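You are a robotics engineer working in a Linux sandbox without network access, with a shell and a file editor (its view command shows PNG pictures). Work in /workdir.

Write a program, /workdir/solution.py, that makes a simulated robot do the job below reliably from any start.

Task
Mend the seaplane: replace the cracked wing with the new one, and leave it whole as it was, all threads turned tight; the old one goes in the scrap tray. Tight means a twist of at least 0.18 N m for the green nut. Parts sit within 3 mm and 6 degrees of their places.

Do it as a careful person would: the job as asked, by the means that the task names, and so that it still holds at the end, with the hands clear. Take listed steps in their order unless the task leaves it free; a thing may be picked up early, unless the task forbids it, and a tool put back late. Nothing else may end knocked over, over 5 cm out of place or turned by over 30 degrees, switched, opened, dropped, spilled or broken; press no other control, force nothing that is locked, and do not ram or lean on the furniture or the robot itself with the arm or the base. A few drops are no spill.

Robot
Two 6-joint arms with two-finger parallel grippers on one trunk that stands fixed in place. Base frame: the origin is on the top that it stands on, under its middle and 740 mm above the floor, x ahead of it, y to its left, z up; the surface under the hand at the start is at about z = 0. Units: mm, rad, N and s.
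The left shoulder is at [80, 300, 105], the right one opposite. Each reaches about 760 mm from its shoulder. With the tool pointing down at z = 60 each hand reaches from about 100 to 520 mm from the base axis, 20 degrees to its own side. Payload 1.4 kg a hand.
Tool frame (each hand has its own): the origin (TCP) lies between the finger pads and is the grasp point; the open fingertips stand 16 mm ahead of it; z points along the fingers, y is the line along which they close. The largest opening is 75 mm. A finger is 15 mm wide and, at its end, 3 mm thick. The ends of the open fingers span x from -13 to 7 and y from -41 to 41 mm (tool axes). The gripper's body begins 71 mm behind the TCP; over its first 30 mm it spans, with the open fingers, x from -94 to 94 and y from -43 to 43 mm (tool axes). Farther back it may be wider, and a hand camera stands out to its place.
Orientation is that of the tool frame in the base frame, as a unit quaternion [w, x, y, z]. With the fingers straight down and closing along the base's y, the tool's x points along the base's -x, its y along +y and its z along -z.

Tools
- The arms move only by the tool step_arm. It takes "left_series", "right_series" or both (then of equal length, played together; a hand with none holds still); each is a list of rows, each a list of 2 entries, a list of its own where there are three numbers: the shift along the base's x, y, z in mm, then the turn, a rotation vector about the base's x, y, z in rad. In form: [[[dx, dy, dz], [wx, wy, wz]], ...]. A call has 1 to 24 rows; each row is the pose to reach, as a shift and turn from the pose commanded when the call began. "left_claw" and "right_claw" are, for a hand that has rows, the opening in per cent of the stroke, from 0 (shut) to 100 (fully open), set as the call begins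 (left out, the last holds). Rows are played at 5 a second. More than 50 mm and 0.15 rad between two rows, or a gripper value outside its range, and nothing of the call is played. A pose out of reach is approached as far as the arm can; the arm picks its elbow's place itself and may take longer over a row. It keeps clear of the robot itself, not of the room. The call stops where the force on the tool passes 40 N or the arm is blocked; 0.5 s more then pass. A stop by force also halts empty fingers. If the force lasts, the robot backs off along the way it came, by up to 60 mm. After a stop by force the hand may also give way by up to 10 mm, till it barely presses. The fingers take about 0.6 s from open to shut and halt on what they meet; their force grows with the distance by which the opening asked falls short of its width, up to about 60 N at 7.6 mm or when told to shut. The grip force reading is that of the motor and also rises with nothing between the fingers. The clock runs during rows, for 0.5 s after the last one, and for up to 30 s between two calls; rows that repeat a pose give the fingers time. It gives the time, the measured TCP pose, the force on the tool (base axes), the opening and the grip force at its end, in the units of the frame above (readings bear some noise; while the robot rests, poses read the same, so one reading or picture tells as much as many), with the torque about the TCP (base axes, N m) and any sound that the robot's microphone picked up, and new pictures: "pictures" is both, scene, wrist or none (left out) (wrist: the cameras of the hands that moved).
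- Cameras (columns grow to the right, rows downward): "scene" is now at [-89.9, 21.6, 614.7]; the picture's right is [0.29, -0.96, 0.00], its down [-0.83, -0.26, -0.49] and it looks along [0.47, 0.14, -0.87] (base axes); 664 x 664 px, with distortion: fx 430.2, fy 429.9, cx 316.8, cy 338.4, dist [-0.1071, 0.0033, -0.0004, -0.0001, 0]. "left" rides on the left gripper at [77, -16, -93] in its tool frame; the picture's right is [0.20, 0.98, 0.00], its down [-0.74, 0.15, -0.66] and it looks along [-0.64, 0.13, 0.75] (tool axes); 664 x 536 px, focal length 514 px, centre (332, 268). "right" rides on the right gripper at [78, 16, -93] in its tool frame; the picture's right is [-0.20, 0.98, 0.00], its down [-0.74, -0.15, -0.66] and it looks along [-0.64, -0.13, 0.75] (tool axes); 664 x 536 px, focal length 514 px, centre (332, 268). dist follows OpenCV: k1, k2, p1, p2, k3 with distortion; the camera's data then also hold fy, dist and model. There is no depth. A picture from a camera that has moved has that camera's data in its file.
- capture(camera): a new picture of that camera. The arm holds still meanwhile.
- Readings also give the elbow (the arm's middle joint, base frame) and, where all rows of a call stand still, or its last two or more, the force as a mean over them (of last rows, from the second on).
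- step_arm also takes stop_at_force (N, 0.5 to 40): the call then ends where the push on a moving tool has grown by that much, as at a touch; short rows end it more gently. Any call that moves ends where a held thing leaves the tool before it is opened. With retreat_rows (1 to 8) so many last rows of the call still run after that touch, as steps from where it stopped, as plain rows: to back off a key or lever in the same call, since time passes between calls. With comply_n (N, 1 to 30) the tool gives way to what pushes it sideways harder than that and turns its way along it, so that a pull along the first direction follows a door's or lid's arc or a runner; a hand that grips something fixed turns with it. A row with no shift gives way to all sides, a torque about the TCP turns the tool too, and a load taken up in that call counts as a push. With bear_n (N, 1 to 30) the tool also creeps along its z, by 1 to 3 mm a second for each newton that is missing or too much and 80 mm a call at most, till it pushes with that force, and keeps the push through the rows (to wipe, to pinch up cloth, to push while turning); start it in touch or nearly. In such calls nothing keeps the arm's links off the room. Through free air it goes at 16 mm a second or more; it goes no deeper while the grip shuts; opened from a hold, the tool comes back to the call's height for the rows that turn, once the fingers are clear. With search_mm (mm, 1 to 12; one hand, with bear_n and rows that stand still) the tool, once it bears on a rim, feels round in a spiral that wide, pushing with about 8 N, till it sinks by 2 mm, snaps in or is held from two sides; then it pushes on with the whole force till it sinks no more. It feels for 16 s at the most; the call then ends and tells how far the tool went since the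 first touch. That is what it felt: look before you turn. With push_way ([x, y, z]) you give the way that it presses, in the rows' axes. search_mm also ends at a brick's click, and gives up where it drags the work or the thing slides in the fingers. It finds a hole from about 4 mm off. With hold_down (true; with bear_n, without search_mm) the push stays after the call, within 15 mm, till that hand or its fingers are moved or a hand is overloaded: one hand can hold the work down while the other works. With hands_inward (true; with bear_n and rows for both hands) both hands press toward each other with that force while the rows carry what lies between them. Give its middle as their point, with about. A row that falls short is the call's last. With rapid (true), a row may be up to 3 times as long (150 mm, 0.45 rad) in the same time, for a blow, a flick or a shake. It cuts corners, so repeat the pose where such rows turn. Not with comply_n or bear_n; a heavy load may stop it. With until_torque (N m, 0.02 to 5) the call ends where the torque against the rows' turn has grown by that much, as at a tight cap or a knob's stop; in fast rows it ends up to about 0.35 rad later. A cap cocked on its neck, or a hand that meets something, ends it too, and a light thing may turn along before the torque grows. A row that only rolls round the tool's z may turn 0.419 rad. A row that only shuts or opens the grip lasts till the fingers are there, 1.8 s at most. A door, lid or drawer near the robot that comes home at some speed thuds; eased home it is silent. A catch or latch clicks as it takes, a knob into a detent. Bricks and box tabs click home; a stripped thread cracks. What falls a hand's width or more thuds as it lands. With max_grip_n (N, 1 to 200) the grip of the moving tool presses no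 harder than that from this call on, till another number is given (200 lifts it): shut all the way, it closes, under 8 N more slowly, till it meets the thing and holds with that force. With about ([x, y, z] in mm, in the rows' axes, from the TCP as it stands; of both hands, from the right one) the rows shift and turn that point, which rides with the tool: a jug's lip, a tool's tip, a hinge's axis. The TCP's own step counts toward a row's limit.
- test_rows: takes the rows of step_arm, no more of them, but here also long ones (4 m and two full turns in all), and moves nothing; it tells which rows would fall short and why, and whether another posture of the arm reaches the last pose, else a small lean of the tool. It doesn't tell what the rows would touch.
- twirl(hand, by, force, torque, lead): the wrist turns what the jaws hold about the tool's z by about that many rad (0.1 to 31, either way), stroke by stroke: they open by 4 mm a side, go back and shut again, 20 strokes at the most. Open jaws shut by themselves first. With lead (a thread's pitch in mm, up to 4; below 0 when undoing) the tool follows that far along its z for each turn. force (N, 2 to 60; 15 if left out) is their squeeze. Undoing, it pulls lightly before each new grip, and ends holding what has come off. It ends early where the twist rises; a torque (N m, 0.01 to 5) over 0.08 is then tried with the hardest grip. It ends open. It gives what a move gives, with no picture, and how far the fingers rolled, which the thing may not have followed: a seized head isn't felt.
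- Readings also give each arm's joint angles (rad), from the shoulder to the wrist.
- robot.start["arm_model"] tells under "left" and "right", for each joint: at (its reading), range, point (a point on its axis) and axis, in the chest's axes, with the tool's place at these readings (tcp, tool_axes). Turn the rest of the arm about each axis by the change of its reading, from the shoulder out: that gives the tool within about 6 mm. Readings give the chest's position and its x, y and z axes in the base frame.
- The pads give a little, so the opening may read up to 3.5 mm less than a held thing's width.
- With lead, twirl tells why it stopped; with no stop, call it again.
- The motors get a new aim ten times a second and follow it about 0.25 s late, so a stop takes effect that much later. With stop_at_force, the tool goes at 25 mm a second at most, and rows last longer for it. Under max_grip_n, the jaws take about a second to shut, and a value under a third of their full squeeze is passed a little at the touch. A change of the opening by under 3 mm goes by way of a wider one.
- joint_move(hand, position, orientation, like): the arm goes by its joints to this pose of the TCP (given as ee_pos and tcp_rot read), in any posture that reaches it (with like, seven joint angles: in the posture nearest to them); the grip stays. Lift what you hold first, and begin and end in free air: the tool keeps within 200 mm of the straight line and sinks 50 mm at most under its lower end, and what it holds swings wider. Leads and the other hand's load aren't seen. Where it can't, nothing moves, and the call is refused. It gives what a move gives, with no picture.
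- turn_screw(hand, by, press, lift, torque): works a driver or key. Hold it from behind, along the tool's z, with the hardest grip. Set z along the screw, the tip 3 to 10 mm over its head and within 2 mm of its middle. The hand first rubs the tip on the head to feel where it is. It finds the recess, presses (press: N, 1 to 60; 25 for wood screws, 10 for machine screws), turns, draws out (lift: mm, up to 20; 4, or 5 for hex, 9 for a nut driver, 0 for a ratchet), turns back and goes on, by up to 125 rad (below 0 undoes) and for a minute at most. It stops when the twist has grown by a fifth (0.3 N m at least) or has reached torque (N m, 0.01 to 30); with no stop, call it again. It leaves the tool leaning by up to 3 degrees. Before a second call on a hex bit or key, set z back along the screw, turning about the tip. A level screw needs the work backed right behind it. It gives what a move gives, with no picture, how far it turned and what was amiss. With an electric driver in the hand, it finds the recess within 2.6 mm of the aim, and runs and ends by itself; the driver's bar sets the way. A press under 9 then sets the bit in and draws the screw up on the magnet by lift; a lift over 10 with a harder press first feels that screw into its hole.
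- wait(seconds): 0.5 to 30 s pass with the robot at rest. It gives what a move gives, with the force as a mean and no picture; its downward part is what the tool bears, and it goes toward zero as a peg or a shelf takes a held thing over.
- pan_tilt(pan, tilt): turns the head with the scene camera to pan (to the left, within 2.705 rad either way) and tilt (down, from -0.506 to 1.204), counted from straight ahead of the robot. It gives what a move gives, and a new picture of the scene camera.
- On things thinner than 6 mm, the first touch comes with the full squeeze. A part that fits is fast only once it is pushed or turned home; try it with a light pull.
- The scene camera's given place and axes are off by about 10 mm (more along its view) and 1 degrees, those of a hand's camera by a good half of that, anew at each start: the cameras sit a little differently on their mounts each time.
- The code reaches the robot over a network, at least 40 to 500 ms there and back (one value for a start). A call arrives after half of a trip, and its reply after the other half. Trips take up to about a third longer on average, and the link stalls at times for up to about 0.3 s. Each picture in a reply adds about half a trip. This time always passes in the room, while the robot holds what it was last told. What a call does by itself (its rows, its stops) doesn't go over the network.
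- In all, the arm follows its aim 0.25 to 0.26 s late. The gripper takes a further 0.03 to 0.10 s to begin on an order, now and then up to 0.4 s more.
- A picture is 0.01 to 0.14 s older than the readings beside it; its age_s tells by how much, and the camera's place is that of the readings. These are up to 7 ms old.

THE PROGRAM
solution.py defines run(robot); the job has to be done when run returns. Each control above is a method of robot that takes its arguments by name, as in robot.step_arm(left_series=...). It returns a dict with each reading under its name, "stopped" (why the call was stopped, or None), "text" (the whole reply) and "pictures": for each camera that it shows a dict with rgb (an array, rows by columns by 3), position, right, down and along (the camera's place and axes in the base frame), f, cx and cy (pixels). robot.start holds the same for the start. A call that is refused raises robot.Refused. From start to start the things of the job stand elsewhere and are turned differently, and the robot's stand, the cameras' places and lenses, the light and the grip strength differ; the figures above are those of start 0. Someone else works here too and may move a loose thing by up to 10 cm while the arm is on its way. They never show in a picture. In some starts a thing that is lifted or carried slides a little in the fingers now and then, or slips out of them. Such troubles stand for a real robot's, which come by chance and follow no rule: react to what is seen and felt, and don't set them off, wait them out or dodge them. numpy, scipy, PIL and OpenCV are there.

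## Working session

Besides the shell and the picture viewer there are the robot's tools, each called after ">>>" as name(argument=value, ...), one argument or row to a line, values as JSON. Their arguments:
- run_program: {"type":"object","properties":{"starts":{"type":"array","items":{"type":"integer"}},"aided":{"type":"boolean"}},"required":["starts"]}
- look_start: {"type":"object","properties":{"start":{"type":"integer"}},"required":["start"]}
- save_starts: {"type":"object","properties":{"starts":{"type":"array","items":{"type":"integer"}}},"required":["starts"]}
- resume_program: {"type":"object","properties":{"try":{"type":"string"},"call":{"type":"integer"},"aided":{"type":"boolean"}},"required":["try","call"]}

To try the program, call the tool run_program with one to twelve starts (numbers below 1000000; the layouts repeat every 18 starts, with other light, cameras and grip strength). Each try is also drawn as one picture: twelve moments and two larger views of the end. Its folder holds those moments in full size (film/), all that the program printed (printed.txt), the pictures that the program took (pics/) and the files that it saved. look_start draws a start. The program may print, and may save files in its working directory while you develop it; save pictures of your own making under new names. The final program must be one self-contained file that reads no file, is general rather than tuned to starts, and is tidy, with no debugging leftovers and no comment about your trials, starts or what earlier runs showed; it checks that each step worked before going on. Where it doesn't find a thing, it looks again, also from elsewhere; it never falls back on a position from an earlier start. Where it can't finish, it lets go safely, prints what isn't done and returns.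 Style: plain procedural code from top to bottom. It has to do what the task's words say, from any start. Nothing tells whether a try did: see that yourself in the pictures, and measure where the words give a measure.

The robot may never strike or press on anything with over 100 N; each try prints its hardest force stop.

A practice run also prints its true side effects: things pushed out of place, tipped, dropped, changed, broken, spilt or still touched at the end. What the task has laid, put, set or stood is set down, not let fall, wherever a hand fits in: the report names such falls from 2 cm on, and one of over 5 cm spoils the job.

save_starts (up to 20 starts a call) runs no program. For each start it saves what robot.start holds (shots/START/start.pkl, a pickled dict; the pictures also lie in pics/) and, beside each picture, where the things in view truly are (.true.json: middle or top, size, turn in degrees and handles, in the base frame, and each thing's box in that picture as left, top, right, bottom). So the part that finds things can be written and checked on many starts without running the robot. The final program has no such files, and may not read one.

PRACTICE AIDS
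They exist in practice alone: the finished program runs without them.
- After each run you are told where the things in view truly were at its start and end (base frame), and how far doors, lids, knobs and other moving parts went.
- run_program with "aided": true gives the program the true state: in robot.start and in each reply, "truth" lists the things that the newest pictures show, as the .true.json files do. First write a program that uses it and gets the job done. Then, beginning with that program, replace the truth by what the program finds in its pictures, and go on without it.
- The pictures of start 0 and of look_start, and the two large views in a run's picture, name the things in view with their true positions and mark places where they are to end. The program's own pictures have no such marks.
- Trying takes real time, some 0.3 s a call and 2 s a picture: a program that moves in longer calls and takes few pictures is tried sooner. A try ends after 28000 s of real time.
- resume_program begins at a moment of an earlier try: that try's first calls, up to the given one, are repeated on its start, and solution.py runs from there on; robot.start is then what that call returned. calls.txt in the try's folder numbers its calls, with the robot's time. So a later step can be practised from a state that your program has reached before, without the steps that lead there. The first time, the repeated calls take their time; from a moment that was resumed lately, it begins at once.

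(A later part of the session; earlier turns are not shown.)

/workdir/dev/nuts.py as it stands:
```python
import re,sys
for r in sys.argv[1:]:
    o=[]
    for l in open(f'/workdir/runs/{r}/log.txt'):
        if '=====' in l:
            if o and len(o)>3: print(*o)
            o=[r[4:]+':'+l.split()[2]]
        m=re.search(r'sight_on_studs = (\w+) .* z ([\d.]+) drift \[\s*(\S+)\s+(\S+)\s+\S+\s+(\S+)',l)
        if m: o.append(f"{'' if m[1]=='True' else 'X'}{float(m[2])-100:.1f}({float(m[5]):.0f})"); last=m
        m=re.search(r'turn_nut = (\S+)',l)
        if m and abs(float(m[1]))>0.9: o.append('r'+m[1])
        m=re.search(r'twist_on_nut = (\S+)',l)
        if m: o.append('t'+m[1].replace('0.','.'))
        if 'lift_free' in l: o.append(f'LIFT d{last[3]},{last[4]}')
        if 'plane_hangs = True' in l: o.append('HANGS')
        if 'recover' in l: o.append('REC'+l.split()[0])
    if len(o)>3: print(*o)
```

>>> run_program(
  starts=[0,1,2,3,12,15,16,17],
  aided=true,
)

```text
start 0: the program ran to its end; ended at 1721 s after 742 calls; force stops 0; side effects: none; picture: runs/020_start0/film.png
truly, at the start (base frame, mm): seaplane body middle [259.0, 82.0, 70.0], turned -70.0 degrees; new wing middle [385.0, 329.0, 19.0], turned 33.0 degrees; cabin block middle [228.0, 71.0, 100.0], turned -70.0 degrees; yellow wing middle [228.0, 71.0, 123.0], turned -70.0 degrees; green nut middle [217.0, 102.0, 136.0], turned -70.0 degrees; green nut middle [239.0, 40.0, 136.0], turned -70.0 degrees; cracked wing middle [228.0, 71.0, 77.0], turned -70.0 degrees; scrap top [355.0, -120.0, 4.0], turned -90.0 degrees; wing rest middle [385.0, 329.0, 7.0], turned -57.0 degrees; scrap tray middle [355.0, -120.0, 14.0], turned -90.0 degrees; seaplane leaflet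 middle [645.0, 175.0, 133.0], turned -87.0 degrees
truly, at the end (base frame, mm): seaplane body middle [139.0, 117.0, 70.0], turned 137.0 degrees; new wing middle [162.0, 142.0, 77.0], turned 138.0 degrees; cabin block middle [161.0, 142.0, 100.0], turned 138.0 degrees; yellow wing middle [162.0, 142.0, 123.0], turned 138.0 degrees; green nut middle [186.0, 119.0, 136.0], turned 175.0 degrees; green nut middle [137.0, 164.0, 136.0], turned 69.0 degrees; cracked wing middle [360.0, -122.0, 9.0], turned 179.0 degrees; scrap top [355.0, -120.0, 4.0], turned -90.0 degrees; wing rest middle [385.0, 329.0, 7.0], turned -57.0 degrees; scrap tray middle [355.0, -120.0, 14.0], turned -90.0 degrees

start 1: the program ran to its end; ended at 868 s after 403 calls; force stops 0; side effects: none; picture: runs/020_start1/film.png
truly, at the start (base frame, mm): seaplane body middle [213.0, -7.0, 70.0], turned -91.0 degrees; new wing middle [233.0, 191.0, 19.0], turned 5.0 degrees; cabin block middle [180.0, -6.0, 100.0], turned -91.0 degrees; yellow wing middle [180.0, -6.0, 123.0], turned -91.0 degrees; green nut middle [181.0, 27.0, 136.0], turned -91.0 degrees; green nut middle [179.0, -39.0, 136.0], turned -91.0 degrees; cracked wing middle [180.0, -6.0, 77.0], turned -91.0 degrees; scrap top [355.0, -220.0, 4.0], turned -90.0 degrees; scrap tray middle [355.0, -220.0, 14.0], turned -90.0 degrees; wing rest middle [233.0, 191.0, 7.0], turned -85.0 degrees; seaplane leaflet middle [663.0, -27.0, 133.0], turned -90.0 degrees
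truly, at the end (base frame, mm): seaplane body middle [213.0, -6.0, 70.0], turned -86.0 degrees; new wing middle [179.0, -9.0, 77.0], turned -87.0 degrees; cabin block middle [180.0, -8.0, 100.0], turned -87.0 degrees; yellow wing middle [180.0, -8.0, 123.0], turned -86.0 degrees; green nut middle [323.0, 321.0, 8.0], turned 3.0 degrees; green nut middle [399.0, -99.0, 8.0], turned 180.0 degrees; cracked wing middle [363.0, -218.0, 9.0], turned 180.0 degrees; scrap top [355.0, -220.0, 4.0], turned -90.0 degrees; wing rest middle [232.0, 192.0, 7.0], turned -86.0 degrees; scrap tray middle [355.0, -220.0, 14.0], turned -90.0 degrees
EXC <run_path>.Stuck: the first nut is out of reach

start 2: the program ran to its end; ended at 1419 s after 694 calls; force stops 0; side effects: none; picture: runs/020_start2/film.png
truly, at the start (base frame, mm): seaplane body middle [282.0, -35.0, 70.0], turned -117.0 degrees; new wing middle [251.0, 180.0, 19.0], turned 9.0 degrees; cabin block middle [253.0, -20.0, 100.0], turned -117.0 degrees; yellow wing middle [253.0, -20.0, 123.0], turned -117.0 degrees; green nut middle [268.0, 10.0, 136.0], turned -117.0 degrees; green nut middle [238.0, -49.0, 136.0], turned -117.0 degrees; cracked wing middle [253.0, -20.0, 77.0], turned -117.0 degrees; scrap top [355.0, -270.0, 4.0], turned -90.0 degrees; scrap tray middle [355.0, -270.0, 14.0], turned -90.0 degrees; wing rest middle [251.0, 180.0, 7.0], turned -81.0 degrees; seaplane leaflet middle [639.0, -60.0, 133.0], turned -89.0 degrees
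truly, at the end (base frame, mm): seaplane body middle [270.0, -27.0, 70.0], turned -127.0 degrees; new wing middle [243.0, -8.0, 77.0], turned -127.0 degrees; cabin block middle [243.0, -7.0, 100.0], turned -127.0 degrees; yellow wing middle [243.0, -7.0, 123.0], turned -127.0 degrees; green nut middle [263.0, 19.0, 136.0], turned -27.0 degrees; green nut middle [238.0, -391.0, 8.0], turned 152.0 degrees; cracked wing middle [349.0, -270.0, 9.0], turned 180.0 degrees; scrap top [355.0, -270.0, 4.0], turned -90.0 degrees; wing rest middle [251.0, 180.0, 7.0], turned -81.0 degrees; scrap tray middle [355.0, -270.0, 14.0], turned -90.0 degrees; seaplane leaflet middle [639.0, -60.0, 133.0], turned -89.0 degrees
EXC <run_path>.Stuck: the work on the first nut did not succeed

start 3: the program ran to its end; ended at 1156 s after 556 calls; force stops 0; side effects: none; picture: runs/020_start3/film.png
truly, at the start (base frame, mm): seaplane body middle [321.0, 38.0, 70.0], turned -79.0 degrees; new wing middle [380.0, 294.0, 19.0], turned 0.0 degrees; cabin block middle [289.0, 31.0, 100.0], turned -79.0 degrees; yellow wing middle [289.0, 31.0, 123.0], turned -79.0 degrees; green nut middle [282.0, 64.0, 136.0], turned -79.0 degrees; green nut middle [295.0, -1.0, 136.0], turned -79.0 degrees; cracked wing middle [289.0, 31.0, 77.0], turned -79.0 degrees; scrap top [355.0, -170.0, 4.0], turned -90.0 degrees; wing rest middle [380.0, 294.0, 7.0], turned -90.0 degrees; scrap tray middle [355.0, -170.0, 14.0], turned -90.0 degrees; seaplane leaflet middle [654.0, -31.0, 133.0], turned -88.0 degrees
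truly, at the end (base frame, mm): seaplane body middle [326.0, 42.0, 70.0], turned -87.0 degrees; new wing middle [293.0, 41.0, 77.0], turned -87.0 degrees; cabin block middle [293.0, 40.0, 100.0], turned -87.0 degrees; yellow wing middle [293.0, 41.0, 123.0], turned -87.0 degrees; green nut middle [291.0, 74.0, 138.0], turned -108.0 degrees; green nut middle [253.0, -277.0, 8.0], turned -121.0 degrees; cracked wing middle [364.0, -170.0, 9.0], turned 180.0 degrees; scrap top [355.0, -170.0, 4.0], turned -90.0 degrees; wing rest middle [380.0, 294.0, 7.0], turned -90.0 degrees; scrap tray middle [355.0, -170.0, 14.0], turned -90.0 degrees; seaplane leaflet middle [654.0, -31.0, 133.0], turned -88.0 degrees
EXC <run_path>.Stuck: the work on the first nut did not succeed

start 12: the program ran to its end; ended at 1162 s after 489 calls; force stops 0; side effects: none; picture: runs/020_start12/film.png
truly, at the start (base frame, mm): seaplane body middle [197.0, 22.0, 70.0], turned -103.0 degrees; new wing middle [300.0, 247.0, 19.0], turned 9.0 degrees; cabin block middle [165.0, 29.0, 100.0], turned -103.0 degrees; yellow wing middle [165.0, 29.0, 123.0], turned -103.0 degrees; green nut middle [172.0, 62.0, 136.0], turned -103.0 degrees; green nut middle [157.0, -3.0, 136.0], turned -103.0 degrees; cracked wing middle [165.0, 29.0, 77.0], turned -103.0 degrees; scrap top [305.0, -220.0, 4.0], turned -90.0 degrees; wing rest middle [300.0, 247.0, 7.0], turned -81.0 degrees; scrap tray middle [305.0, -220.0, 14.0], turned -90.0 degrees; seaplane leaflet middle [564.0, 129.0, 133.0], turned -88.0 degrees
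truly, at the end (base frame, mm): seaplane body middle [197.0, 21.0, 70.0], turned -100.0 degrees; new wing middle [164.0, 27.0, 77.0], turned -100.0 degrees; cabin block middle [164.0, 27.0, 100.0], turned -100.0 degrees; yellow wing middle [164.0, 27.0, 123.0], turned -100.0 degrees; green nut middle [170.0, 60.0, 144.0], turned -9.0 degrees; green nut middle [257.0, 335.0, 8.0], turned -31.0 degrees; cracked wing middle [309.0, -227.0, 9.0], turned 179.0 degrees; scrap top [306.0, -228.0, 4.0], turned -90.0 degrees; wing rest middle [300.0, 247.0, 7.0], turned -81.0 degrees; scrap tray middle [306.0, -228.0, 14.0], turned -90.0 degrees; seaplane leaflet middle [564.0, 129.0, 133.0], turned -88.0 degrees
EXC <run_path>.Stuck: the work on the first nut did not succeed

start 15: the program ran to its end; ended at 1352 s after 573 calls; force stops 3, the hardest at 44 N; side effects: sp scrap was pushed out of place; sp nut0 is still touched; picture: runs/020_start15/film.png
truly, at the start (base frame, mm): seaplane body middle [384.0, -106.0, 70.0], turned -101.0 degrees; new wing middle [221.0, 155.0, 19.0], turned 0.0 degrees; cabin block middle [352.0, -100.0, 100.0], turned -101.0 degrees; yellow wing middle [352.0, -100.0, 123.0], turned -101.0 degrees; green nut middle [358.0, -67.0, 136.0], turned -101.0 degrees; green nut middle [346.0, -132.0, 136.0], turned -101.0 degrees; cracked wing middle [352.0, -100.0, 77.0], turned -101.0 degrees; scrap top [355.0, -270.0, 4.0], turned -90.0 degrees; scrap tray middle [355.0, -270.0, 14.0], turned -90.0 degrees; wing rest middle [221.0, 155.0, 7.0], turned -90.0 degrees; seaplane leaflet middle [646.0, -41.0, 133.0], turned -94.0 degrees
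truly, at the end (base frame, mm): seaplane body middle [231.0, -498.0, 95.0], turned 146.0 degrees; new wing middle [240.0, -479.0, 121.0], turned -34.0 degrees; cabin block middle [229.0, -489.0, 139.0], turned 146.0 degrees; yellow wing middle [218.0, -500.0, 156.0], turned 146.0 degrees; green nut middle [239.0, -524.0, 172.0], turned -71.0 degrees; cracked wing middle [287.0, -471.0, 9.0], turned 138.0 degrees; scrap top [268.0, -492.0, 4.0], turned -132.0 degrees; scrap tray middle [268.0, -492.0, 14.0], turned -132.0 degrees; wing rest middle [221.0, 155.0, 7.0], turned -90.0 degrees
EXC <run_path>.Stuck: the first nut could not be laid down

start 16: the program ran to its end; ended at 1467 s after 742 calls; force stops 0; side effects: none; picture: runs/020_start16/film.png
truly, at the start (base frame, mm): seaplane body middle [339.0, 93.0, 70.0], turned -129.0 degrees; new wing middle [285.0, 331.0, 19.0], turned -20.0 degrees; cabin block middle [313.0, 114.0, 100.0], turned -129.0 degrees; yellow wing middle [313.0, 114.0, 123.0], turned -129.0 degrees; green nut middle [333.0, 140.0, 136.0], turned -129.0 degrees; green nut middle [292.0, 88.0, 136.0], turned -129.0 degrees; cracked wing middle [313.0, 114.0, 77.0], turned -129.0 degrees; scrap top [305.0, -120.0, 4.0], turned -90.0 degrees; wing rest middle [285.0, 331.0, 7.0], turned -110.0 degrees; scrap tray middle [305.0, -120.0, 14.0], turned -90.0 degrees; seaplane leaflet middle [602.0, 63.0, 133.0], turned -89.0 degrees
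truly, at the end (base frame, mm): seaplane body middle [349.0, 179.0, 70.0], turned 11.0 degrees; new wing middle [356.0, 147.0, 77.0], turned -170.0 degrees; cabin block middle [355.0, 146.0, 100.0], turned 10.0 degrees; yellow wing middle [355.0, 146.0, 123.0], turned 10.0 degrees; green nut middle [323.0, 140.0, 136.0], turned 84.0 degrees; green nut middle [392.0, 384.0, 8.0], turned -119.0 degrees; cracked wing middle [310.0, -121.0, 9.0], turned -180.0 degrees; scrap top [305.0, -120.0, 4.0], turned -90.0 degrees; wing rest middle [286.0, 332.0, 7.0], turned -109.0 degrees; seaplane leaflet middle [602.0, 63.0, 133.0], turned -89.0 degrees; scrap tray middle [305.0, -120.0, 14.0], turned -90.0 degrees
EXC <run_path>.Stuck: the work on the first nut did not succeed

start 17: the program ran to its end; ended at 1349 s after 727 calls; force stops 0; side effects: none; picture: runs/020_start17/film.png
truly, at the start (base frame, mm): seaplane body middle [242.0, 20.0, 70.0], turned -126.0 degrees; new wing middle [325.0, 260.0, 19.0], turned 18.0 degrees; cabin block middle [215.0, 39.0, 100.0], turned -126.0 degrees; yellow wing middle [215.0, 39.0, 123.0], turned -126.0 degrees; green nut middle [235.0, 66.0, 136.0], turned -126.0 degrees; green nut middle [196.0, 13.0, 136.0], turned -126.0 degrees; cracked wing middle [215.0, 39.0, 77.0], turned -126.0 degrees; scrap top [355.0, -220.0, 4.0], turned -90.0 degrees; wing rest middle [325.0, 260.0, 7.0], turned -72.0 degrees; scrap tray middle [355.0, -220.0, 14.0], turned -90.0 degrees; seaplane leaflet middle [646.0, -28.0, 133.0], turned -92.0 degrees
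truly, at the end (base frame, mm): seaplane body middle [161.0, 32.0, 70.0], turned 156.0 degrees; new wing middle [175.0, 62.0, 77.0], turned -24.0 degrees; cabin block middle [175.0, 62.0, 100.0], turned 156.0 degrees; yellow wing middle [175.0, 62.0, 123.0], turned 155.0 degrees; green nut middle [205.0, 48.0, 136.0], turned -112.0 degrees; green nut middle [145.0, 76.0, 136.0], turned -46.0 degrees; cracked wing middle [365.0, -220.0, 9.0], turned 179.0 degrees; scrap top [355.0, -223.0, 4.0], turned -90.0 degrees; wing rest middle [325.0, 259.0, 7.0], turned -72.0 degrees; scrap tray middle [355.0, -223.0, 14.0], turned -90.0 degrees
```

```bash
cd /workdir; sed -i "s/if len(o)>3: print(\*o)$/if len(o)>3 and int(o[0].split(':')[1])>=K: print(*o)/; s/if o and len(o)>3: print(\*o)/if o and len(o)>3 and int(o[0].split(':')[1])>=K: print(*o)/; s/^import re,sys/import re,sys,os\nK=int(os.environ.get('K',0))/" dev/nuts.py; sed -i "s/        if 'recover' in l/        if 'start_thread' in l and 'RAISED' not in l: o.append('START')\n        if ' tighten' in l and 'RAISED' not in l: o.append('T:')\n        if 'recover' in l/" dev/nuts.py; K=3 python3 dev/nuts.py 020_start{0,1,2,3,12,15,16,17} | cut -c1-1500
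```

```text
start0:8 LIFT d13.1,-4.6 LIFT d13.1,-4.6 REC[354] LIFT d13.1,-4.6 0.0(14)
start0:10 START LIFT d13.2,-4.9 46.9(13) 45.9(12) 44.8(9) 43.8(8) 42.8(6) 41.8(4) 40.8(3) 39.8(3) 38.8(3) 37.8(2) T: 36.8(3) t.08 t.02 t-.04 t.04 t.04 t-.02 t.04 t.05 t.06 t.01 t.03 t.01 t-.03 t.01 t-.08 t.19 t.26 t.07 t.33 t.28 t.28 t.46 t.18 t.30 t.42 t.32 X36.0(3) REC[537] 35.6(3) 35.8(3) T: 35.9(3) t.28 t.30 t.10 t.21 t.33 t.15 t.23 t.17 t.27 t.21 t.36 t.22 t.25 t.28 t.26 t.30 t.26 t.48 t.42 X36.0(3) REC[570] 36.5(3) 36.5(3) T: 36.4(3) t.07 t.20 t.34 t.16 t.35 t.18 t.29 t.13 t.22 t.22 t.30 t.25 t.44 t.30 t.30 t.28 t.25 t.48 t.46 X36.0(3) REC[603] 36.3(4) 36.1(4) T: 36.0(4) t.60 t.59 36.0(2)
start0:11 START LIFT d-3.2,1.8 47.3(5) 46.6(5) 45.9(5) 45.3(5) 44.7(5) 44.1(6) 43.5(6) 42.8(6) 42.2(6) 41.5(6) 40.8(7) 40.1(7) 39.5(7) 38.8(8) 38.1(8) 37.5(8) T: 36.8(8) t.07 t.09 t.08 t.17 t.13 t.23 t.45 t.52 36.3(6)
start1:10 START START START
start2:10 START LIFT d8.1,-5.5 47.3(9) 46.5(10) 45.8(8) 45.0(8) 44.2(8) 43.5(8) 42.9(7) 42.1(5) 41.4(5) 40.7(5) 40.0(5) 39.3(3) 38.7(1) 38.1(1) 37.4(1) T: 36.7(0) t.09 t.03 t-.04 t-.04 t.03 t.00 t.07 t-.03 t-.15 t-.04 t-.07 t.08 36.0(-1) t-.03 t.00 t-.04 t.06 t-.01 t.06 t.13 t.35 t.26 t.23 t.33 t.38 X36.0(-10) REC[606] 35.6(-10) 35.6(-10) T: X35.6(-10) REC[617] 35.8(-10) 35.9(-10) T: X35.9(-10) REC[628] 35.7(-10) 35.7(-10) T: X35.7(-10) REC[639] 36.2(-10) 36.1(-10) T: X36.1(-10) REC[650] 35.5(-10) 35.6(-10) T: X35.6(-10) REC[661] 35.6(-10) 35.7(-10) T: X35.7(-10) REC[672] 35.6(-10) 35.7(-9) T: X35.7(-10) REC[683] 35.6(-10) 35.7(-10) T: X35.7(-10)
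start3:10 START LIFT d9.5,1.3 46.1(7) 45.6(6) 44.6(2) 43.7(-2) 42.7(-3) X41.7(-5) REC[475] 40.7(-5) 40.9(-5) 41.2(-5) 40.4(-6) 39.5(-7) 38.6(-8) X37.6(-8) REC[514] 36.7(-8) X36.7(-8) REC[520] 36.7(-8) X36.7(-8) REC[526] 36.7(-8) X36.7(-8) REC[532] 36.7(-8) X36.7(-8) REC[538] 36.7(-8) X36.7(-8) REC[544] 36.7(-8) X36.7(-8) REC[550] 36.6(-8) X36.6(-8)
start12:10 START LIFT d18.5,-5.1 46.9(12) 45.9(8) X44.9(7) REC[433] 43.5(7) X43.5(6) REC[439] 43.5(7) X43.5(6) REC[445] 43.5(7) X43.5(7) REC[451] 43.5(7) X43.5(6) REC[457] 43.5(7) X43.5(7) REC[463] 43.5(7) 44.5(6) 44.5(7) X43.5(3) REC[477] 42.3(3) X42.3(2) REC[483] 42.3(3) X42.3(2)
start15:4 LIFT d4.2,1.8 LIFT d4.2,1.8 REC[293] 0.0(4) LIFT d4.7,0.7 REC[309]
start15:10 START LIFT d4.6,1.6 47.2(-0) 46.5(-0) 45.8(-1) 45.0(-1) 44.3(-1) 43.7(-2) 43.0(-3) 42.3(-2) 41.7(-3) 40.9(-3) 40.3(-4) 39.6(-4) 38.9(-3) 38.3(-4) 37.6(-6) T: 36.9(-6) t.09 t.04 t.04 t.05 t.02 t-.11 t.04 t-.09 t.01 t.19 t.02 t-.06 t.12 X36.2(-7) REC[543] START LIFT d-13.7,-12. START START
start16:8 LIFT d12.1,2. LIFT d12.1,2. 0.0(8)
start16:10 START LIFT d12.3,2.1 47.1(7) 46.0(4) 45.0(0) 44.0(-1) 43.0(-3) 42.0(-4) 41.0(-4) 40.0(-4) 39.0(-5) 37.9(-4) T: 36.9(-5) t.02 t.06 t-.01 t.06 t.09 t.03 t.07 t.06 t.05 t.06 t-.05 t-.08 t.04 t.06 t-.09 t.03 t-.01 t-.12 t.05 t.08 35.9(-7) t.12 t.12 t.33 t.42 X36.0(-7) REC[613] 36.1(-31) 36.0(-31) T: X36.0(-31) REC[621] 36.1(-31) 36.0(-31) T: X36.0(-31) REC[629] 36.1(-31) 36.1(-31) T: 36.0(-31) t.27 t-.01 t.02 t.23 t.25 t.32 t.20 t.18 t.30 t.25 t.18 t.25 t.36 t.28 t.47 t.34 X36.0(-31) REC[659] 35.9(-31) 35.8(-32) T: 35.8(-31) t.23 t.30 t.25 t-.03 t.32 t.25 t.23 t.28 t.27 t.11 t.19 t.31 t.25 t.30 t.22 t.12 t.49 t.38 X36.0(-31) REC[690] 35.6(-31) 35.6(-31) T: 35.8(-31) t.22 t.22 t.42 t.22 t.29 t.11 t.32 t.21 t.23 t.44 t.31 t.48 t.34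 X36.0(-31) REC[718] 35.6(-31) 35.7(-30) T: X35.7(-30) REC[726] 35.7(-31) 35.8(-30) T: X35.8(-30) REC[734] 35.6(-31) 35.7(-30) T: X35.7(-30)
start17:10 START LIFT d8.4,-2.1 46.8(6) 45.8(2) 44.7(-1) 43.7(-2) 42.7(-2) 41.7(-3) 40.7(-3) 39.6(-2) 38.6(-2) X37.6(-3) REC[477] 36.6(-2) 36.7(-3) T: 37.0(-2) t.01 t.05 t.06 t.05 t.05 t.07 t.00 t-.10 t-.03 t-.06 t.01 t-.05 t.05 t-.05 t-.09 t-.01 t-.11 t-.03 t-.07 t.01 36.1(-3) t.03 t.02 t.05 t.05 t.06 t-.04 t.04 t-.07 t.01 t-.07 t-.02 t.07 t.11 t.10 t.27 t-.07 t.25 t.32 t.10 t.34 X36.0(-3) REC[540] 35.8(-3) 35.7(-3) T: 35.7(-3) t.36 t.51 35.9(-13)
start17:11 START LIFT d-10.2,-8.8 45.9(-17) 44.9(-17) 43.8(-17) 42.8(-16) 41.8(-16) 40.8(-16) 39.8(-15) 38.8(-15) 37.8(-15) T: 36.8(-14) t.05 t.05 t.03 t.06 t.01 t.05 t.05 t.05 t.05 t.10 t.08 t.03 t.05 t.03 t.05 t.03 t.05 t.06 t-.07 t.05 t-.01 t-.09 t-.07 t-.07 35.9(-21) t-.04 t.02 t-.06 t-.01 t.06 t.04 t.03 t.05 t.16 t.14 t.18 t.19 t.28 t.37 t.37 X36.0(-21) REC[706] 35.7(-30) 35.6(-30) T: 35.5(-30) t.22 t.26 t.33 t.33 35.8(-43)
```

```bash
cd /workdir && wc -l src/*.py && cat src/10_head.py src/20_shapes.py
```

```text
  114 src/10_head.py
  148 src/20_shapes.py
  215 src/30_vision.py
  287 src/40_arm.py
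  404 src/50_see.py
  414 src/60_carry.py
  212 src/70_nuts.py
   39 src/80_run.py
 1833 total
"""Mend the seaplane: take it apart, swap the cracked wing for the new one, build it up again.

All lengths are in mm. A pose is a 4 x 4 matrix. The plane's frame lies on the table under the
middle of the wings: x along the wings, y toward the tail, z up.
"""
from itertools import product
from types import SimpleNamespace

import cv2
import numpy as np
from numpy.linalg import inv
from scipy.optimize import least_squares
from scipy.spatial import ConvexHull
from scipy.spatial.transform import Rotation

HANDS = ('left', 'right')
SIDE = {'left': 1.0, 'right': -1.0}
DEG = np.pi / 180

job = SimpleNamespace()


class Stuck(Exception):
    """A step that could not be done."""


class Lost(Exception):
    """A part is not where it was thought to be."""


# ---------------------------------------------------------------- poses

def rx(a):
    return np.array([[1, 0, 0], [0, np.cos(a), -np.sin(a)], [0, np.sin(a), np.cos(a)]])


def ry(a):
    return np.array([[np.cos(a), 0, np.sin(a)], [0, 1, 0], [-np.sin(a), 0, np.cos(a)]])


def rz(a):
    return np.array([[np.cos(a), -np.sin(a), 0], [np.sin(a), np.cos(a), 0], [0, 0, 1]])


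def frame(R=np.eye(3), p=(0, 0, 0)):
    T = np.eye(4)
    T[:3, :3], T[:3, 3] = R, p
    return T


def at(x=0.0, y=0.0, z=0.0, yaw=0.0):
    return frame(rz(yaw), (x, y, z))


def up(T, height):
    return at(z=height) @ T


def apply(T, points):
    return np.asarray(points, float) @ T[:3, :3].T + T[:3, 3]


def turn(vector):
    return cv2.Rodrigues(np.array(vector, float))[0]


def turn_of(R):
    return Rotation.from_matrix(R).as_rotvec()


def twist(v):
    return frame(turn(v[3:]), v[:3])


def untwist(T):
    return np.r_[T[:3, 3], turn_of(T[:3, :3])]


def blend(A, B, t):
    """The pose at the fraction t of the straight way from A to B."""
    R = turn(t * turn_of(B[:3, :3] @ A[:3, :3].T)) @ A[:3, :3]
    return frame(R, A[:3, 3] + t * (B[:3, 3] - A[:3, 3]))


def gap(A, B):
    """Distance and angle between two poses."""
    v = untwist(inv(A) @ B)
    return np.linalg.norm(v[:3]), np.linalg.norm(v[3:])


def yaw_of(T):
    return np.arctan2(T[1, 0], T[0, 0])


def tilt_of(T):
    return np.arccos(min(1.0, abs(T[2, 2])))


def level(T, z):
    return at(T[0, 3], T[1, 3], z, yaw_of(T))


def wrap(angle, period=2 * np.pi):
    return (angle + period / 2) % period - period / 2


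def unit(v):
    return v / np.maximum(np.linalg.norm(v, axis=-1, keepdims=True), 1e-9)


def ramp(x, zero, one):
    return np.clip((x - zero) / (one - zero), 0, 1)


# ---------------------------------------------------------------- shapes of the things

RED, YELLOW, GREEN, BLUE, WOOD, DARK, GREY, FACE, OTHER = range(9)
STUD_X, STUD_TOP = 33.0, 140.0
SEATED, FREE = 136.0, 148.0  # heights of a nut's middle, turned home and at the top of its stud


def ring(radius, corners, x=0.0, y=0.0, start=0.0):
    a = start + np.arange(corners) * 2 * np.pi / corners
    return np.c_[x + radius * np.cos(a), y + radius * np.sin(a)]


def rounded(length, width, radius, y=0.0):
    return np.array([[sx * (length / 2 - radius) + radius * np.cos(a),
                      y + sy * (width / 2 - radius) + radius * np.sin(a)]
                     for k, (sx, sy) in enumerate([(1, 1), (-1, 1), (-1, -1), (1, -1)])
                     for a in (k + np.linspace(0, 1, 5)) * np.pi / 2])


def rectangle(x0, x1, y0, y1):
    return np.array([[x0, y0], [x1, y0], [x1, y1], [x0, y1]], float)


def prism(outline, z0, z1):
    return [[x, y, z] for z in (z0, z1) for x, y in outline]


def slab(profile, x0, x1):
    return [[x, y, z] for x in (x0, x1) for y, z in profile]


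def edge_rows(a, b, step, first, second, outward):
    count = max(1, round(np.linalg.norm(b - a) / step))
    return [np.r_[a + (b - a) * (k + 0.5) / count, unit(b - a), first, second, outward] for k in range(count)]


def solid(corners, paint, bevel=0.0, step=4.0):
    """A convex piece, grown by its bevel, with points along its edges."""
    corners = np.array(corners, float)
    hull = ConvexHull(corners)
    normals, rows = hull.equations[:, :3], []
    for a, (triangle, neighbours) in enumerate(zip(hull.simplices, hull.neighbors)):
        for k, b in enumerate(neighbours):
            if b > a and normals[a] @ normals[b] < 0.9999:
                rows += edge_rows(*corners[np.delete(triangle, k)], step,
                                  normals[a], normals[b], normals[a] + normals[b])
    rows = np.array(rows)
    if bevel > 1:
        normals = np.vstack([normals, unit(rows[:, 12:15])])
    normals = np.unique(normals.round(4), axis=0)
    planes = np.c_[normals, -(corners @ normals.T).max(0) - bevel]
    return dict(rows=rows, planes=planes, paint=paint, bevel=bevel)


def mark(points, paint, normal, outward=None):
    """A line on a face where its paint ends; without `outward`, a closed loop round a spot."""
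    points, normal, rows = np.array(points, float), np.array(normal, float), []
    for k in range(len(points) if outward is None else len(points) - 1):
        a, b = points[k], points[(k + 1) % len(points)]
        rows += edge_rows(a, b, 4.0, normal, -normal,
                          unit(points.mean(0) - (a + b) / 2) if outward is None else outward)
    return dict(rows=np.array(rows), planes=None, paint=paint, bevel=0.0)


def model(pieces, tops=(), boxes=()):
    """Pieces serve the edge fit, tops (paint, height, outline) the search, boxes the planning."""
    r = np.vstack([np.c_[p['rows'], np.tile([p['paint'], p['bevel'], p['planes'] is None], (len(p['rows']), 1))]
                   for p in pieces])
    return dict(solids=[p for p in pieces if p['planes'] is not None], tops=tops, boxes=np.array(boxes, float),
                points=r[:, 0:3], tangent=r[:, 3:6], first=r[:, 6:9], second=r[:, 9:12], outward=r[:, 12:15],
                paint=r[:, 15].astype(int), bevel=r[:, 16], flat=r[:, 17] > 0)


def hole_marks(z):
    return [mark(prism(ring(5.2, 12, x), z, z)[:12], FACE, (0, 0, 1)) for x in (-STUD_X, STUD_X)]


def wing_model(length, paint):
    pieces = [solid(prism(rounded(length - 1.4, 46.45, 19.2), -4.3, 4.3), paint, 0.7)] + hole_marks(5)
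    for side in (-1, 1):
        for x, way in ((length / 2 - 40.5, 1), (length / 2 - 31.4, -1)):
            pieces.append(mark([[side * x, -22, 5], [side * x, 22, 5]], paint, (0, 0, 1), (side * way, 0, 0)))
    return model(pieces, [(paint, 4, rounded(length, 48, 20))], [(-length / 2, length / 2, -24, 24, -5, 5)])


def cabin_model():
    pieces = [solid(prism(rectangle(-45.1, 45.1, -18.85, 18.85), -15.85, 15.85), BLUE, 2.15, 3.0)] + hole_marks(18)
    pieces += [mark([[x, 21.25 * side, z] for x, z in ring(8.5, 12, middle)], BLUE, (0, side, 0))
               for middle in (-26, 0, 26) for side in (-1, 1)]
    return model(pieces, [(BLUE, 10, rectangle(-47, 47, -21, 21))], [(-47, 47, -21, 21, -18, 18)])


def nut_model():
    pieces = [solid(prism(ring(14.85, 6, start=30 * DEG), -7.45, 7.45), GREEN, 0.4, 2.5)]
    return model(pieces, [(GREEN, 3, ring(15, 12))], [(-14, 14, -14, 14, -8, 8)])


def body_model():
    pieces = [solid(prism(rounded(102, 30.3, 8.3, 134), 73.3, 77.3), RED, 0.7),
              solid(slab([[-61.6, 37], [-61.6, 69], [145, 69], [145, 58.5], [39.5, 37]], -16.65, 16.65), WOOD, 3.2, 6.0),
              solid(slab([[117.2, 79], [134.2, 114], [145, 115.6], [150.4, 111.3], [149, 79]], -1.9, 1.9), YELLOW, 1.0),
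              solid([[x, y, z] for y in (-72, -65) for x, z in ring(14.8, 12, 0, 53.2)], RED, 1.0),
              solid(prism(rectangle(-48, 48, -22, 22), 64, 72), WOOD)]
    tops = [(RED, 77, rounded(104, 32, 9, 134)), (WOOD, 70, rectangle(-20, 20, -65, 118))]
    for side in (-1, 1):
        pieces.append(solid(slab([[-67.85, 16.9], [94.25, 16.9], [73.9, 1.9], [-49.8, 1.9], [-67.85, 16.2]],
                                 side * 45.15, side * 67.05), BLUE, 1.9, 5.0))
        tops.append((BLUE, 17, rectangle(side * 43, side * 69, -70, 96)))
    boxes = [(-69, 69, -70, 96, 0, 19), (-50, 50, -34, 70, 0, 50), (-20, 20, -65, 150, 30, 72),
             (-50, 50, -24, 24, 60, 72), (-52, 52, 118, 150, 70, 78), (-3, 3, 116, 152, 78, 118),
             (-40, 40, -86, -65, 30, 76), (-37, -29, -4, 4, 72, STUD_TOP), (29, 37, -4, 4, 72, STUD_TOP)]
    return model(pieces, tops, boxes)


def finger_model(side):
    """One finger in the tool frame, its pad at y = 0."""
    cuts = [[[5.9, 0, 16], [5.89, 2.76, 16], [-4.76, 0, 15.9], [-3.76, 1.5, 15.9]],
            [[5.9, 0, -11], [5.89, 7.57, -11], [-14.9, 0, 5.54], [-13.9, 1.5, 5.54]],
            [[5.9, 2.35, -50], [5.89, 23.85, -50], [-65.5, 3.27, -50], [-64.5, 4.77, -50]]]
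    cuts = np.array(cuts) * [1, side, 1]
    finger = model([solid(np.vstack(cuts[k:k + 2]), DARK, step=2.0) for k in (0, 1)])
    finger['first'][finger['points'][:, 2] < -44] = 0
    return finger


BODY, CABIN, NUT = body_model(), cabin_model(), nut_model()
RED_WING, YELLOW_WING = wing_model(270, RED), wing_model(240, YELLOW)
FINGERS = {side: finger_model(side) for side in (-1, 1)}
TRAY = dict(tops=[(GREY, 19, rounded(320, 110, 10))],
            boxes=np.array([(-160, 160, -55, -52, 0, 28), (-160, 160, 52, 55, 0, 28), (-160, 160, -55, 55, 0, 4),
                            (-160, -157, -55, 55, 0, 28), (157, 160, -55, 55, 0, 28)], float))
LEAFLET = dict(tops=[(OTHER, 0, rectangle(0, 30, -210, 210))],
               boxes=np.array([(0.25 * z, 200, -210, 210, z, z + 30) for z in range(0, 265, 30)], float))
REST = dict(boxes=np.array([(-91, 91, -32, 32, 0, 14)], float))
POLE = dict(boxes=np.array([(-55, 55, -55, 55, 0, 40), (-35, 35, -35, 35, 0, 700),
                            (20, 100, 200, 400, 0, 10), (20, 100, -400, -200, 0, 10),
                            (15, 110, 255, 345, 0, 150), (15, 110, -345, -255, 0, 150)], float))
SHAPES = {'body': BODY, 'cracked wing': RED_WING, 'new wing': RED_WING, 'cabin': CABIN, 'yellow wing': YELLOW_WING,
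          'first nut': NUT, 'second nut': NUT, 'tray': TRAY, 'leaflet': LEAFLET, 'rest': REST, 'robot': POLE}

NUTS = ('first nut', 'second nut')
THICKNESS = {'cracked wing': 48, 'new wing': 48, 'yellow wing': 48, 'cabin': 42, 'first nut': 27, 'second nut': 27}

# Each part's place in the plane's frame.
PLACES = {'body': at(), 'cracked wing': at(z=77), 'new wing': at(z=77), 'cabin': at(z=100), 'yellow wing': at(z=123),
          'first nut': at(-STUD_X, 0, 136), 'second nut': at(STUD_X, 0, 136)}
```

```bash
cd /workdir && cat src/30_vision.py
```

```text
# ---------------------------------------------------------------- pictures

def make_view(picture):
    """A picture with its lens and, for each paint, how much each pixel looks like it."""
    rgb = np.asarray(picture['rgb'], np.float32) / 255
    hue, sat, val = cv2.split(cv2.cvtColor(cv2.GaussianBlur(rgb, (0, 0), 0.6), cv2.COLOR_RGB2HSV))
    hue = (hue + 60) % 360 - 60
    lit = ramp(val, 0.07, 0.14)
    greenish = ramp(hue - 11 * ramp(val, 0.4, 0.75), 51, 56)
    paint = {RED: ramp(hue, -25, -14) * ramp(hue, 22, 17) * ramp(sat + 0.12 * ramp(hue, 10, 4), 0.45, 0.58) * lit,
             YELLOW: ramp(hue + 8 * ramp(sat, 0.6, 0.72), 36, 41) * (1 - greenish) * ramp(sat, 0.38, 0.48)
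             * ramp(val, 0.2, 0.3),
             GREEN: greenish * ramp(hue, 160, 140) * ramp(val + 0.09 * ramp(sat, 0.4, 0.55) * ramp(hue, 70, 85), 0.07, 0.14)
             * ramp(sat + 0.19 * ramp(hue, 80, 100) * ramp(val, 0.6, 0.45), 0.28, 0.36),
             BLUE: ramp(hue, 208, 215) * ramp(hue, 262, 245) * ramp(sat, 0.29, 0.38) * lit,
             WOOD: ramp(hue, 16, 21) * ramp(hue, 44, 40) * ramp(sat, 0.28, 0.35) * ramp(sat, 0.8, 0.7)
             * ramp(val, 0.18, 0.26),
             DARK: ramp(val, 0.42, 0.30) * ramp(sat * val, 0.16, 0.10)}
    u, _, vt = np.linalg.svd(np.array([picture['right'], picture['down'], picture['along']], float).T)
    return dict(rgb=rgb, paint=paint, pose=frame(u @ vt, picture['position']), fingers=[],
                focal=np.array([picture['f'], picture.get('fy', picture['f'])]),
                centre=np.array([picture['cx'], picture['cy']]) - 0.5,
                lens=np.array(picture.get('dist', np.zeros(5)), float))


def project(view, points):
    """Pixels of points that are given in the camera's frame."""
    xy = points[..., :2] / np.maximum(points[..., 2:], 5)
    k1, k2, p1, p2, k3 = view['lens']
    if k1:
        x, y = xy[..., 0], xy[..., 1]
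        r = np.minimum(x * x + y * y, 2.5)
        g = 1 + r * (k1 + r * (k2 + r * k3))
        xy = np.stack([x * g + 2 * p1 * x * y + p2 * (r + 2 * x * x),
                       y * g + p1 * (r + 2 * y * y) + 2 * p2 * x * y], -1)
    return xy * view['focal'] + view['centre']


def paint_table(view):
    """Add to a picture of the whole table the paints OTHER (all but bare table) and GREY (the tray's)."""
    rgb = cv2.GaussianBlur(view['rgb'], (0, 0), 1.2)
    total = rgb.sum(2) + 0.05
    tint = np.dstack([(rgb[..., 2] - rgb[..., 0]) / total, (3 * rgb[..., 1] - rgb.sum(2)) / total, total])
    x, y = np.meshgrid(np.arange(120, 460, 10), np.arange(-400, 400, 10))
    pixels = project(view, apply(inv(view['pose']), np.c_[x.ravel(), y.ravel(), 0 * x.ravel()])).astype(int)
    pixels = pixels[((pixels >= 0) & (pixels < rgb.shape[1::-1])).all(1)]
    samples = tint[pixels[:, 1], pixels[:, 0]]
    blue, green, light = np.median(samples[samples[:, 0] > np.percentile(samples[:, 0], 30)], axis=0)
    view['paint'][OTHER] = 1 - (ramp(tint[..., 0] - blue, -0.055, -0.04) * ramp(tint[..., 0] - blue, 0.10, 0.07)
                                * ramp(np.abs(tint[..., 1] - green), 0.06, 0.04) * ramp(total / light, 0.35, 0.5))
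    view['paint'][GREY] = (np.maximum(view['paint'][OTHER], ramp(total / light, 0.7, 0.6))
                           * ramp(total / light, 0.9, 0.7) * ramp(np.ptp(rgb, axis=2), 0.16, 0.10))


def cast(things, rays):
    """Depth and paint of the first solid on each ray; things are (model, pose in the camera's frame)."""
    depth, paint = np.full(len(rays), np.inf), np.full(len(rays), -1)
    for shape, T in things:
        ways, eye = rays @ T[:3, :3], inv(T)[:3, 3]
        for piece in shape['solids']:
            slope = ways @ piece['planes'][:, :3].T
            slope[np.abs(slope) < 1e-9] = 1e-9
            t = -(piece['planes'][:, :3] @ eye + piece['planes'][:, 3]) / slope
            enter, leave = np.where(slope < 0, t, 0).max(1), np.where(slope > 0, t, np.inf).min(1)
            hit = (enter < leave) & (enter < depth)
            depth[hit], paint[hit] = enter[hit], piece['paint']
    return depth, paint


def outline(view, shape, T, things):
    """The edge points of a shape at T that should show: in its frame, as pixels, their normals, paints."""
    sight = unit(shape['points'] - inv(T)[:3, 3])
    a, b = (shape['first'] * sight).sum(1), (shape['second'] * sight).sum(1)
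    k = np.nonzero(np.where(shape['flat'], a < -0.2, a * b < 0))[0]
    out = unit(np.cross(sight[k], shape['tangent'][k]))
    out *= np.sign((out * shape['outward'][k]).sum(1))[:, None]
    points = shape['points'][k] + out * shape['bevel'][k, None]
    seen, out = apply(T, points), out @ T[:3, :3].T
    pixels = project(view, seen)
    ok = ((seen[:, 2] > 20) & (pixels > 4).all(1) & (pixels < np.array(view['rgb'].shape[1::-1]) - 5).all(1)
          & (np.abs(seen[:, :2]).max(1) < 1.1 * seen[:, 2]))
    k, points, seen, out, pixels = k[ok], points[ok], seen[ok], out[ok], pixels[ok]
    run = unit(project(view, seen + 0.5 * shape['tangent'][k] @ T[:3, :3].T) - pixels)
    normals = np.c_[run[:, 1], -run[:, 0]]
    normals *= np.sign((normals * (project(view, seen + 0.5 * out) - pixels)).sum(1))[:, None]
    aside = out * (2.2 * seen[:, 2:] / view['focal'][0])
    depth, paint = cast(things, unit(np.vstack([seen - aside, seen + aside])))
    depth, paint = depth.reshape(2, -1) - np.linalg.norm(seen, axis=1), paint.reshape(2, -1)
    own, slack = shape['paint'][k], 3 + 4 * np.linalg.norm(aside, axis=1)
    ok = np.where(shape['flat'][k], (np.abs(depth) < slack).all(0),
                  (paint[0] == own) & (paint[1] != own) & (depth[0] > -12 - slack) & (depth[1] > -slack))
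    return points[ok], pixels[ok], normals[ok], own[ok]


def profiles(image, pixels, normals, steps):
    q = (pixels[:, None] + normals[:, None] * steps[..., None]).astype(np.float32)
    return cv2.remap(image, q[..., 0], q[..., 1], cv2.INTER_LINEAR, borderMode=cv2.BORDER_REPLICATE)


def find_edges(view, pixels, normals, paints, reach):
    """Where along each normal the paint ends, to a fraction of a pixel, and whether it clearly does."""
    steps = np.arange(-reach - 3.0, reach + 4)[None]
    inside = np.zeros((len(pixels), steps.size))
    for paint in np.unique(paints):
        k = paints == paint
        if paint in view['paint']:
            inside[k] = profiles(view['paint'][paint], pixels[k], normals[k], steps)
        else:
            bright = profiles(view['rgb'], pixels[k], normals[k], steps).max(2)
            bright = ramp(bright / np.maximum(np.percentile(bright, 80, axis=1)[:, None], 0.05), 0.6, 0.9)
            inside[k] = bright if paint == FACE else 1 - bright
    n = 2 * reach + 1
    score = sum(inside[:, i:n + i] - inside[:, i + 4:n + i + 4] for i in range(3)) / 3
    best = (score - 0.25 * np.abs(steps[:, 3:-3]) / reach).argmax(1)
    offset = best - float(reach)
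    for _ in range(2):
        colour = profiles(view['rgb'], pixels, normals, offset[:, None] + np.arange(-3, 3.1, 0.5))
        beyond = colour[:, -3:].mean(1)
        step = colour[:, :3].mean(1) - beyond
        share = ((colour[:, 2:-2] - beyond[:, None]) * step[:, None]).sum(2)
        offset += 0.5 * np.clip(share / np.maximum((step * step).sum(1), 1e-4)[:, None], 0, 1).sum(1) - 2.25
    ok = ((score[np.arange(len(best)), best] > 0.5) & (np.abs(offset - best + reach) < 2.2)
          & (np.linalg.norm(step, axis=1) > np.clip(0.18 * np.linalg.norm(beyond, axis=1), 0.04, 0.08)))
    return pixels + normals * offset[:, None], ok


def fit(view, group, guess, spread, others=(), reach=12, prior=None):
    """Fit a rigid group of (model, place in the group) to the picture's edges.

    `spread` is how far (mm and rad, in the group's axes) it may lie from `prior`, by default the guess.
    `others` are (model, pose) that may hide it. Gives the pose, the number of edge points
    that agree, their share of those that should show, and the pose's uncertainty.
    """
    camera = inv(view['pose'])
    T, T0 = camera @ guess, camera @ (guess if prior is None else prior)
    fixed = [(shape, camera @ X) for shape, X in others] + view['fingers']
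    stiff = np.diag(1 / np.array(spread, float) ** 2)
    reaches = [int(reach)]
    while reaches[-1] > 3:
        reaches.append(max(3, int(reaches[-1] * 0.65)))
    for width in [reaches[0]] + reaches + [3]:
        things = [(shape, T @ X) for shape, X in group] + fixed
        found = [outline(view, shape, T @ X, things) for shape, X in group]
        points = np.vstack([apply(X, f[0]) for f, (_, X) in zip(found, group)])
        pixels, normals, paints = (np.concatenate([f[i] for f in found]) for i in (1, 2, 3))
        expected = len(points)
        if expected < 8:
            return SimpleNamespace(pose=guess, count=0, share=0.0, expected=expected, doubt=np.array(spread))
        pixels, ok = find_edges(view, pixels, normals, paints, width)
        points, pixels, normals = points[ok], pixels[ok], normals[ok]
        scale = max(0.7, width / 4)
        for _ in range(4):
            seen = apply(T, points)
            here = project(view, seen)
            miss = ((here - pixels) * normals).sum(1)
            slope = np.stack([((project(view, seen + 0.01 * axis) - here) * normals).sum(1) * 100
                              for axis in T[:3, :3].T], 1)
            J = np.c_[slope, np.cross(points, slope)]
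            weight = 1 / (1 + (miss / scale) ** 2) / (2.2 * scale) ** 2
            H = J.T @ (J * weight[:, None]) + stiff
            T = T @ twist(-np.linalg.solve(H, J.T @ (weight * miss) + stiff @ untwist(inv(T0) @ T)))
    count = int((np.abs(miss) < 1.3).sum())
    return SimpleNamespace(pose=view['pose'] @ T, count=count, share=count / expected, expected=expected,
                           doubt=np.sqrt(np.diag(np.linalg.inv(H))))


CELL = 2.5
AREA = (-20.0, 760.0, -620.0, 620.0)


def from_above(view, image, z, outside=0.0):
    """An image laid onto the level z, in cells of the table's area (rows along y, columns along x)."""
    x, y = np.meshgrid(np.arange(AREA[0], AREA[1], CELL), np.arange(AREA[2], AREA[3], CELL))
    seen = apply(inv(view['pose']), np.stack([x, y, np.full(x.shape, z)], -1))
    pixels = project(view, seen).astype(np.float32)
    pixels[(seen[..., 2] < 20) | (np.abs(seen[..., :2]).max(-1) > 1.2 * seen[..., 2])] = -10
    return cv2.remap(image.astype(np.float32), pixels[..., 0], pixels[..., 1], cv2.INTER_LINEAR,
                     borderValue=outside)


def stencil(outline, yaw, eye):
    """An outline as a filter: +1 in all on its inside, less on a band round it.

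    Points that have a height are first cast onto the level from the eye.
    """
    polygon = outline[:, :2] @ rz(yaw)[:2, :2].T
    if outline.shape[1] == 3:
        polygon = eye[:2] + (polygon - eye[:2]) * np.clip(eye[2] / np.maximum(eye[2] - outline[:, 2:], 1), 0.5, 2)
        polygon = polygon[ConvexHull(polygon).vertices]
    size = int(np.abs(polygon).max() / CELL) + 6
    inside = np.zeros((2 * size + 1, 2 * size + 1), np.uint8)
    cv2.fillPoly(inside, [np.round((polygon / CELL + size) * 16).astype(np.int32)], 1, shift=4)
    band = cv2.dilate(inside, np.ones((9, 9), np.uint8)) - cv2.dilate(inside, np.ones((5, 5), np.uint8))
    return (inside / inside.sum() - 0.7 * band / band.sum()).astype(np.float32)


def search(view, tops, z, yaws, near=None, within=150.0, count=4):
    """The level poses at the height z where the painted tops show best, as (score, pose)."""
    layers = [from_above(view, view['paint'][paint], z + height) for paint, height, _ in tops]
    eye = None if near is None else view['pose'][:3, 3] - [near[0], near[1], z]
    scores = np.array([sum(cv2.filter2D(layer, -1, stencil(top[2], yaw, eye), borderType=cv2.BORDER_CONSTANT)
                           for layer, top in zip(layers, tops)) for yaw in yaws]) / len(tops)
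    best, which = scores.max(0), scores.argmax(0)
    x, y = np.meshgrid(np.arange(AREA[0], AREA[1], CELL), np.arange(AREA[2], AREA[3], CELL))
    if near is not None:
        best[np.hypot(x - near[0], y - near[1]) > within] = -1
    found = []
    for _ in range(count):
        k = np.unravel_index(best.argmax(), best.shape)
        if best[k] > 0.2:
            found.append((float(best[k]), at(x[k], y[k], z, yaws[which[k]])))
        best[np.hypot(x - x[k], y - y[k]) < 25] = -1
    return found
```

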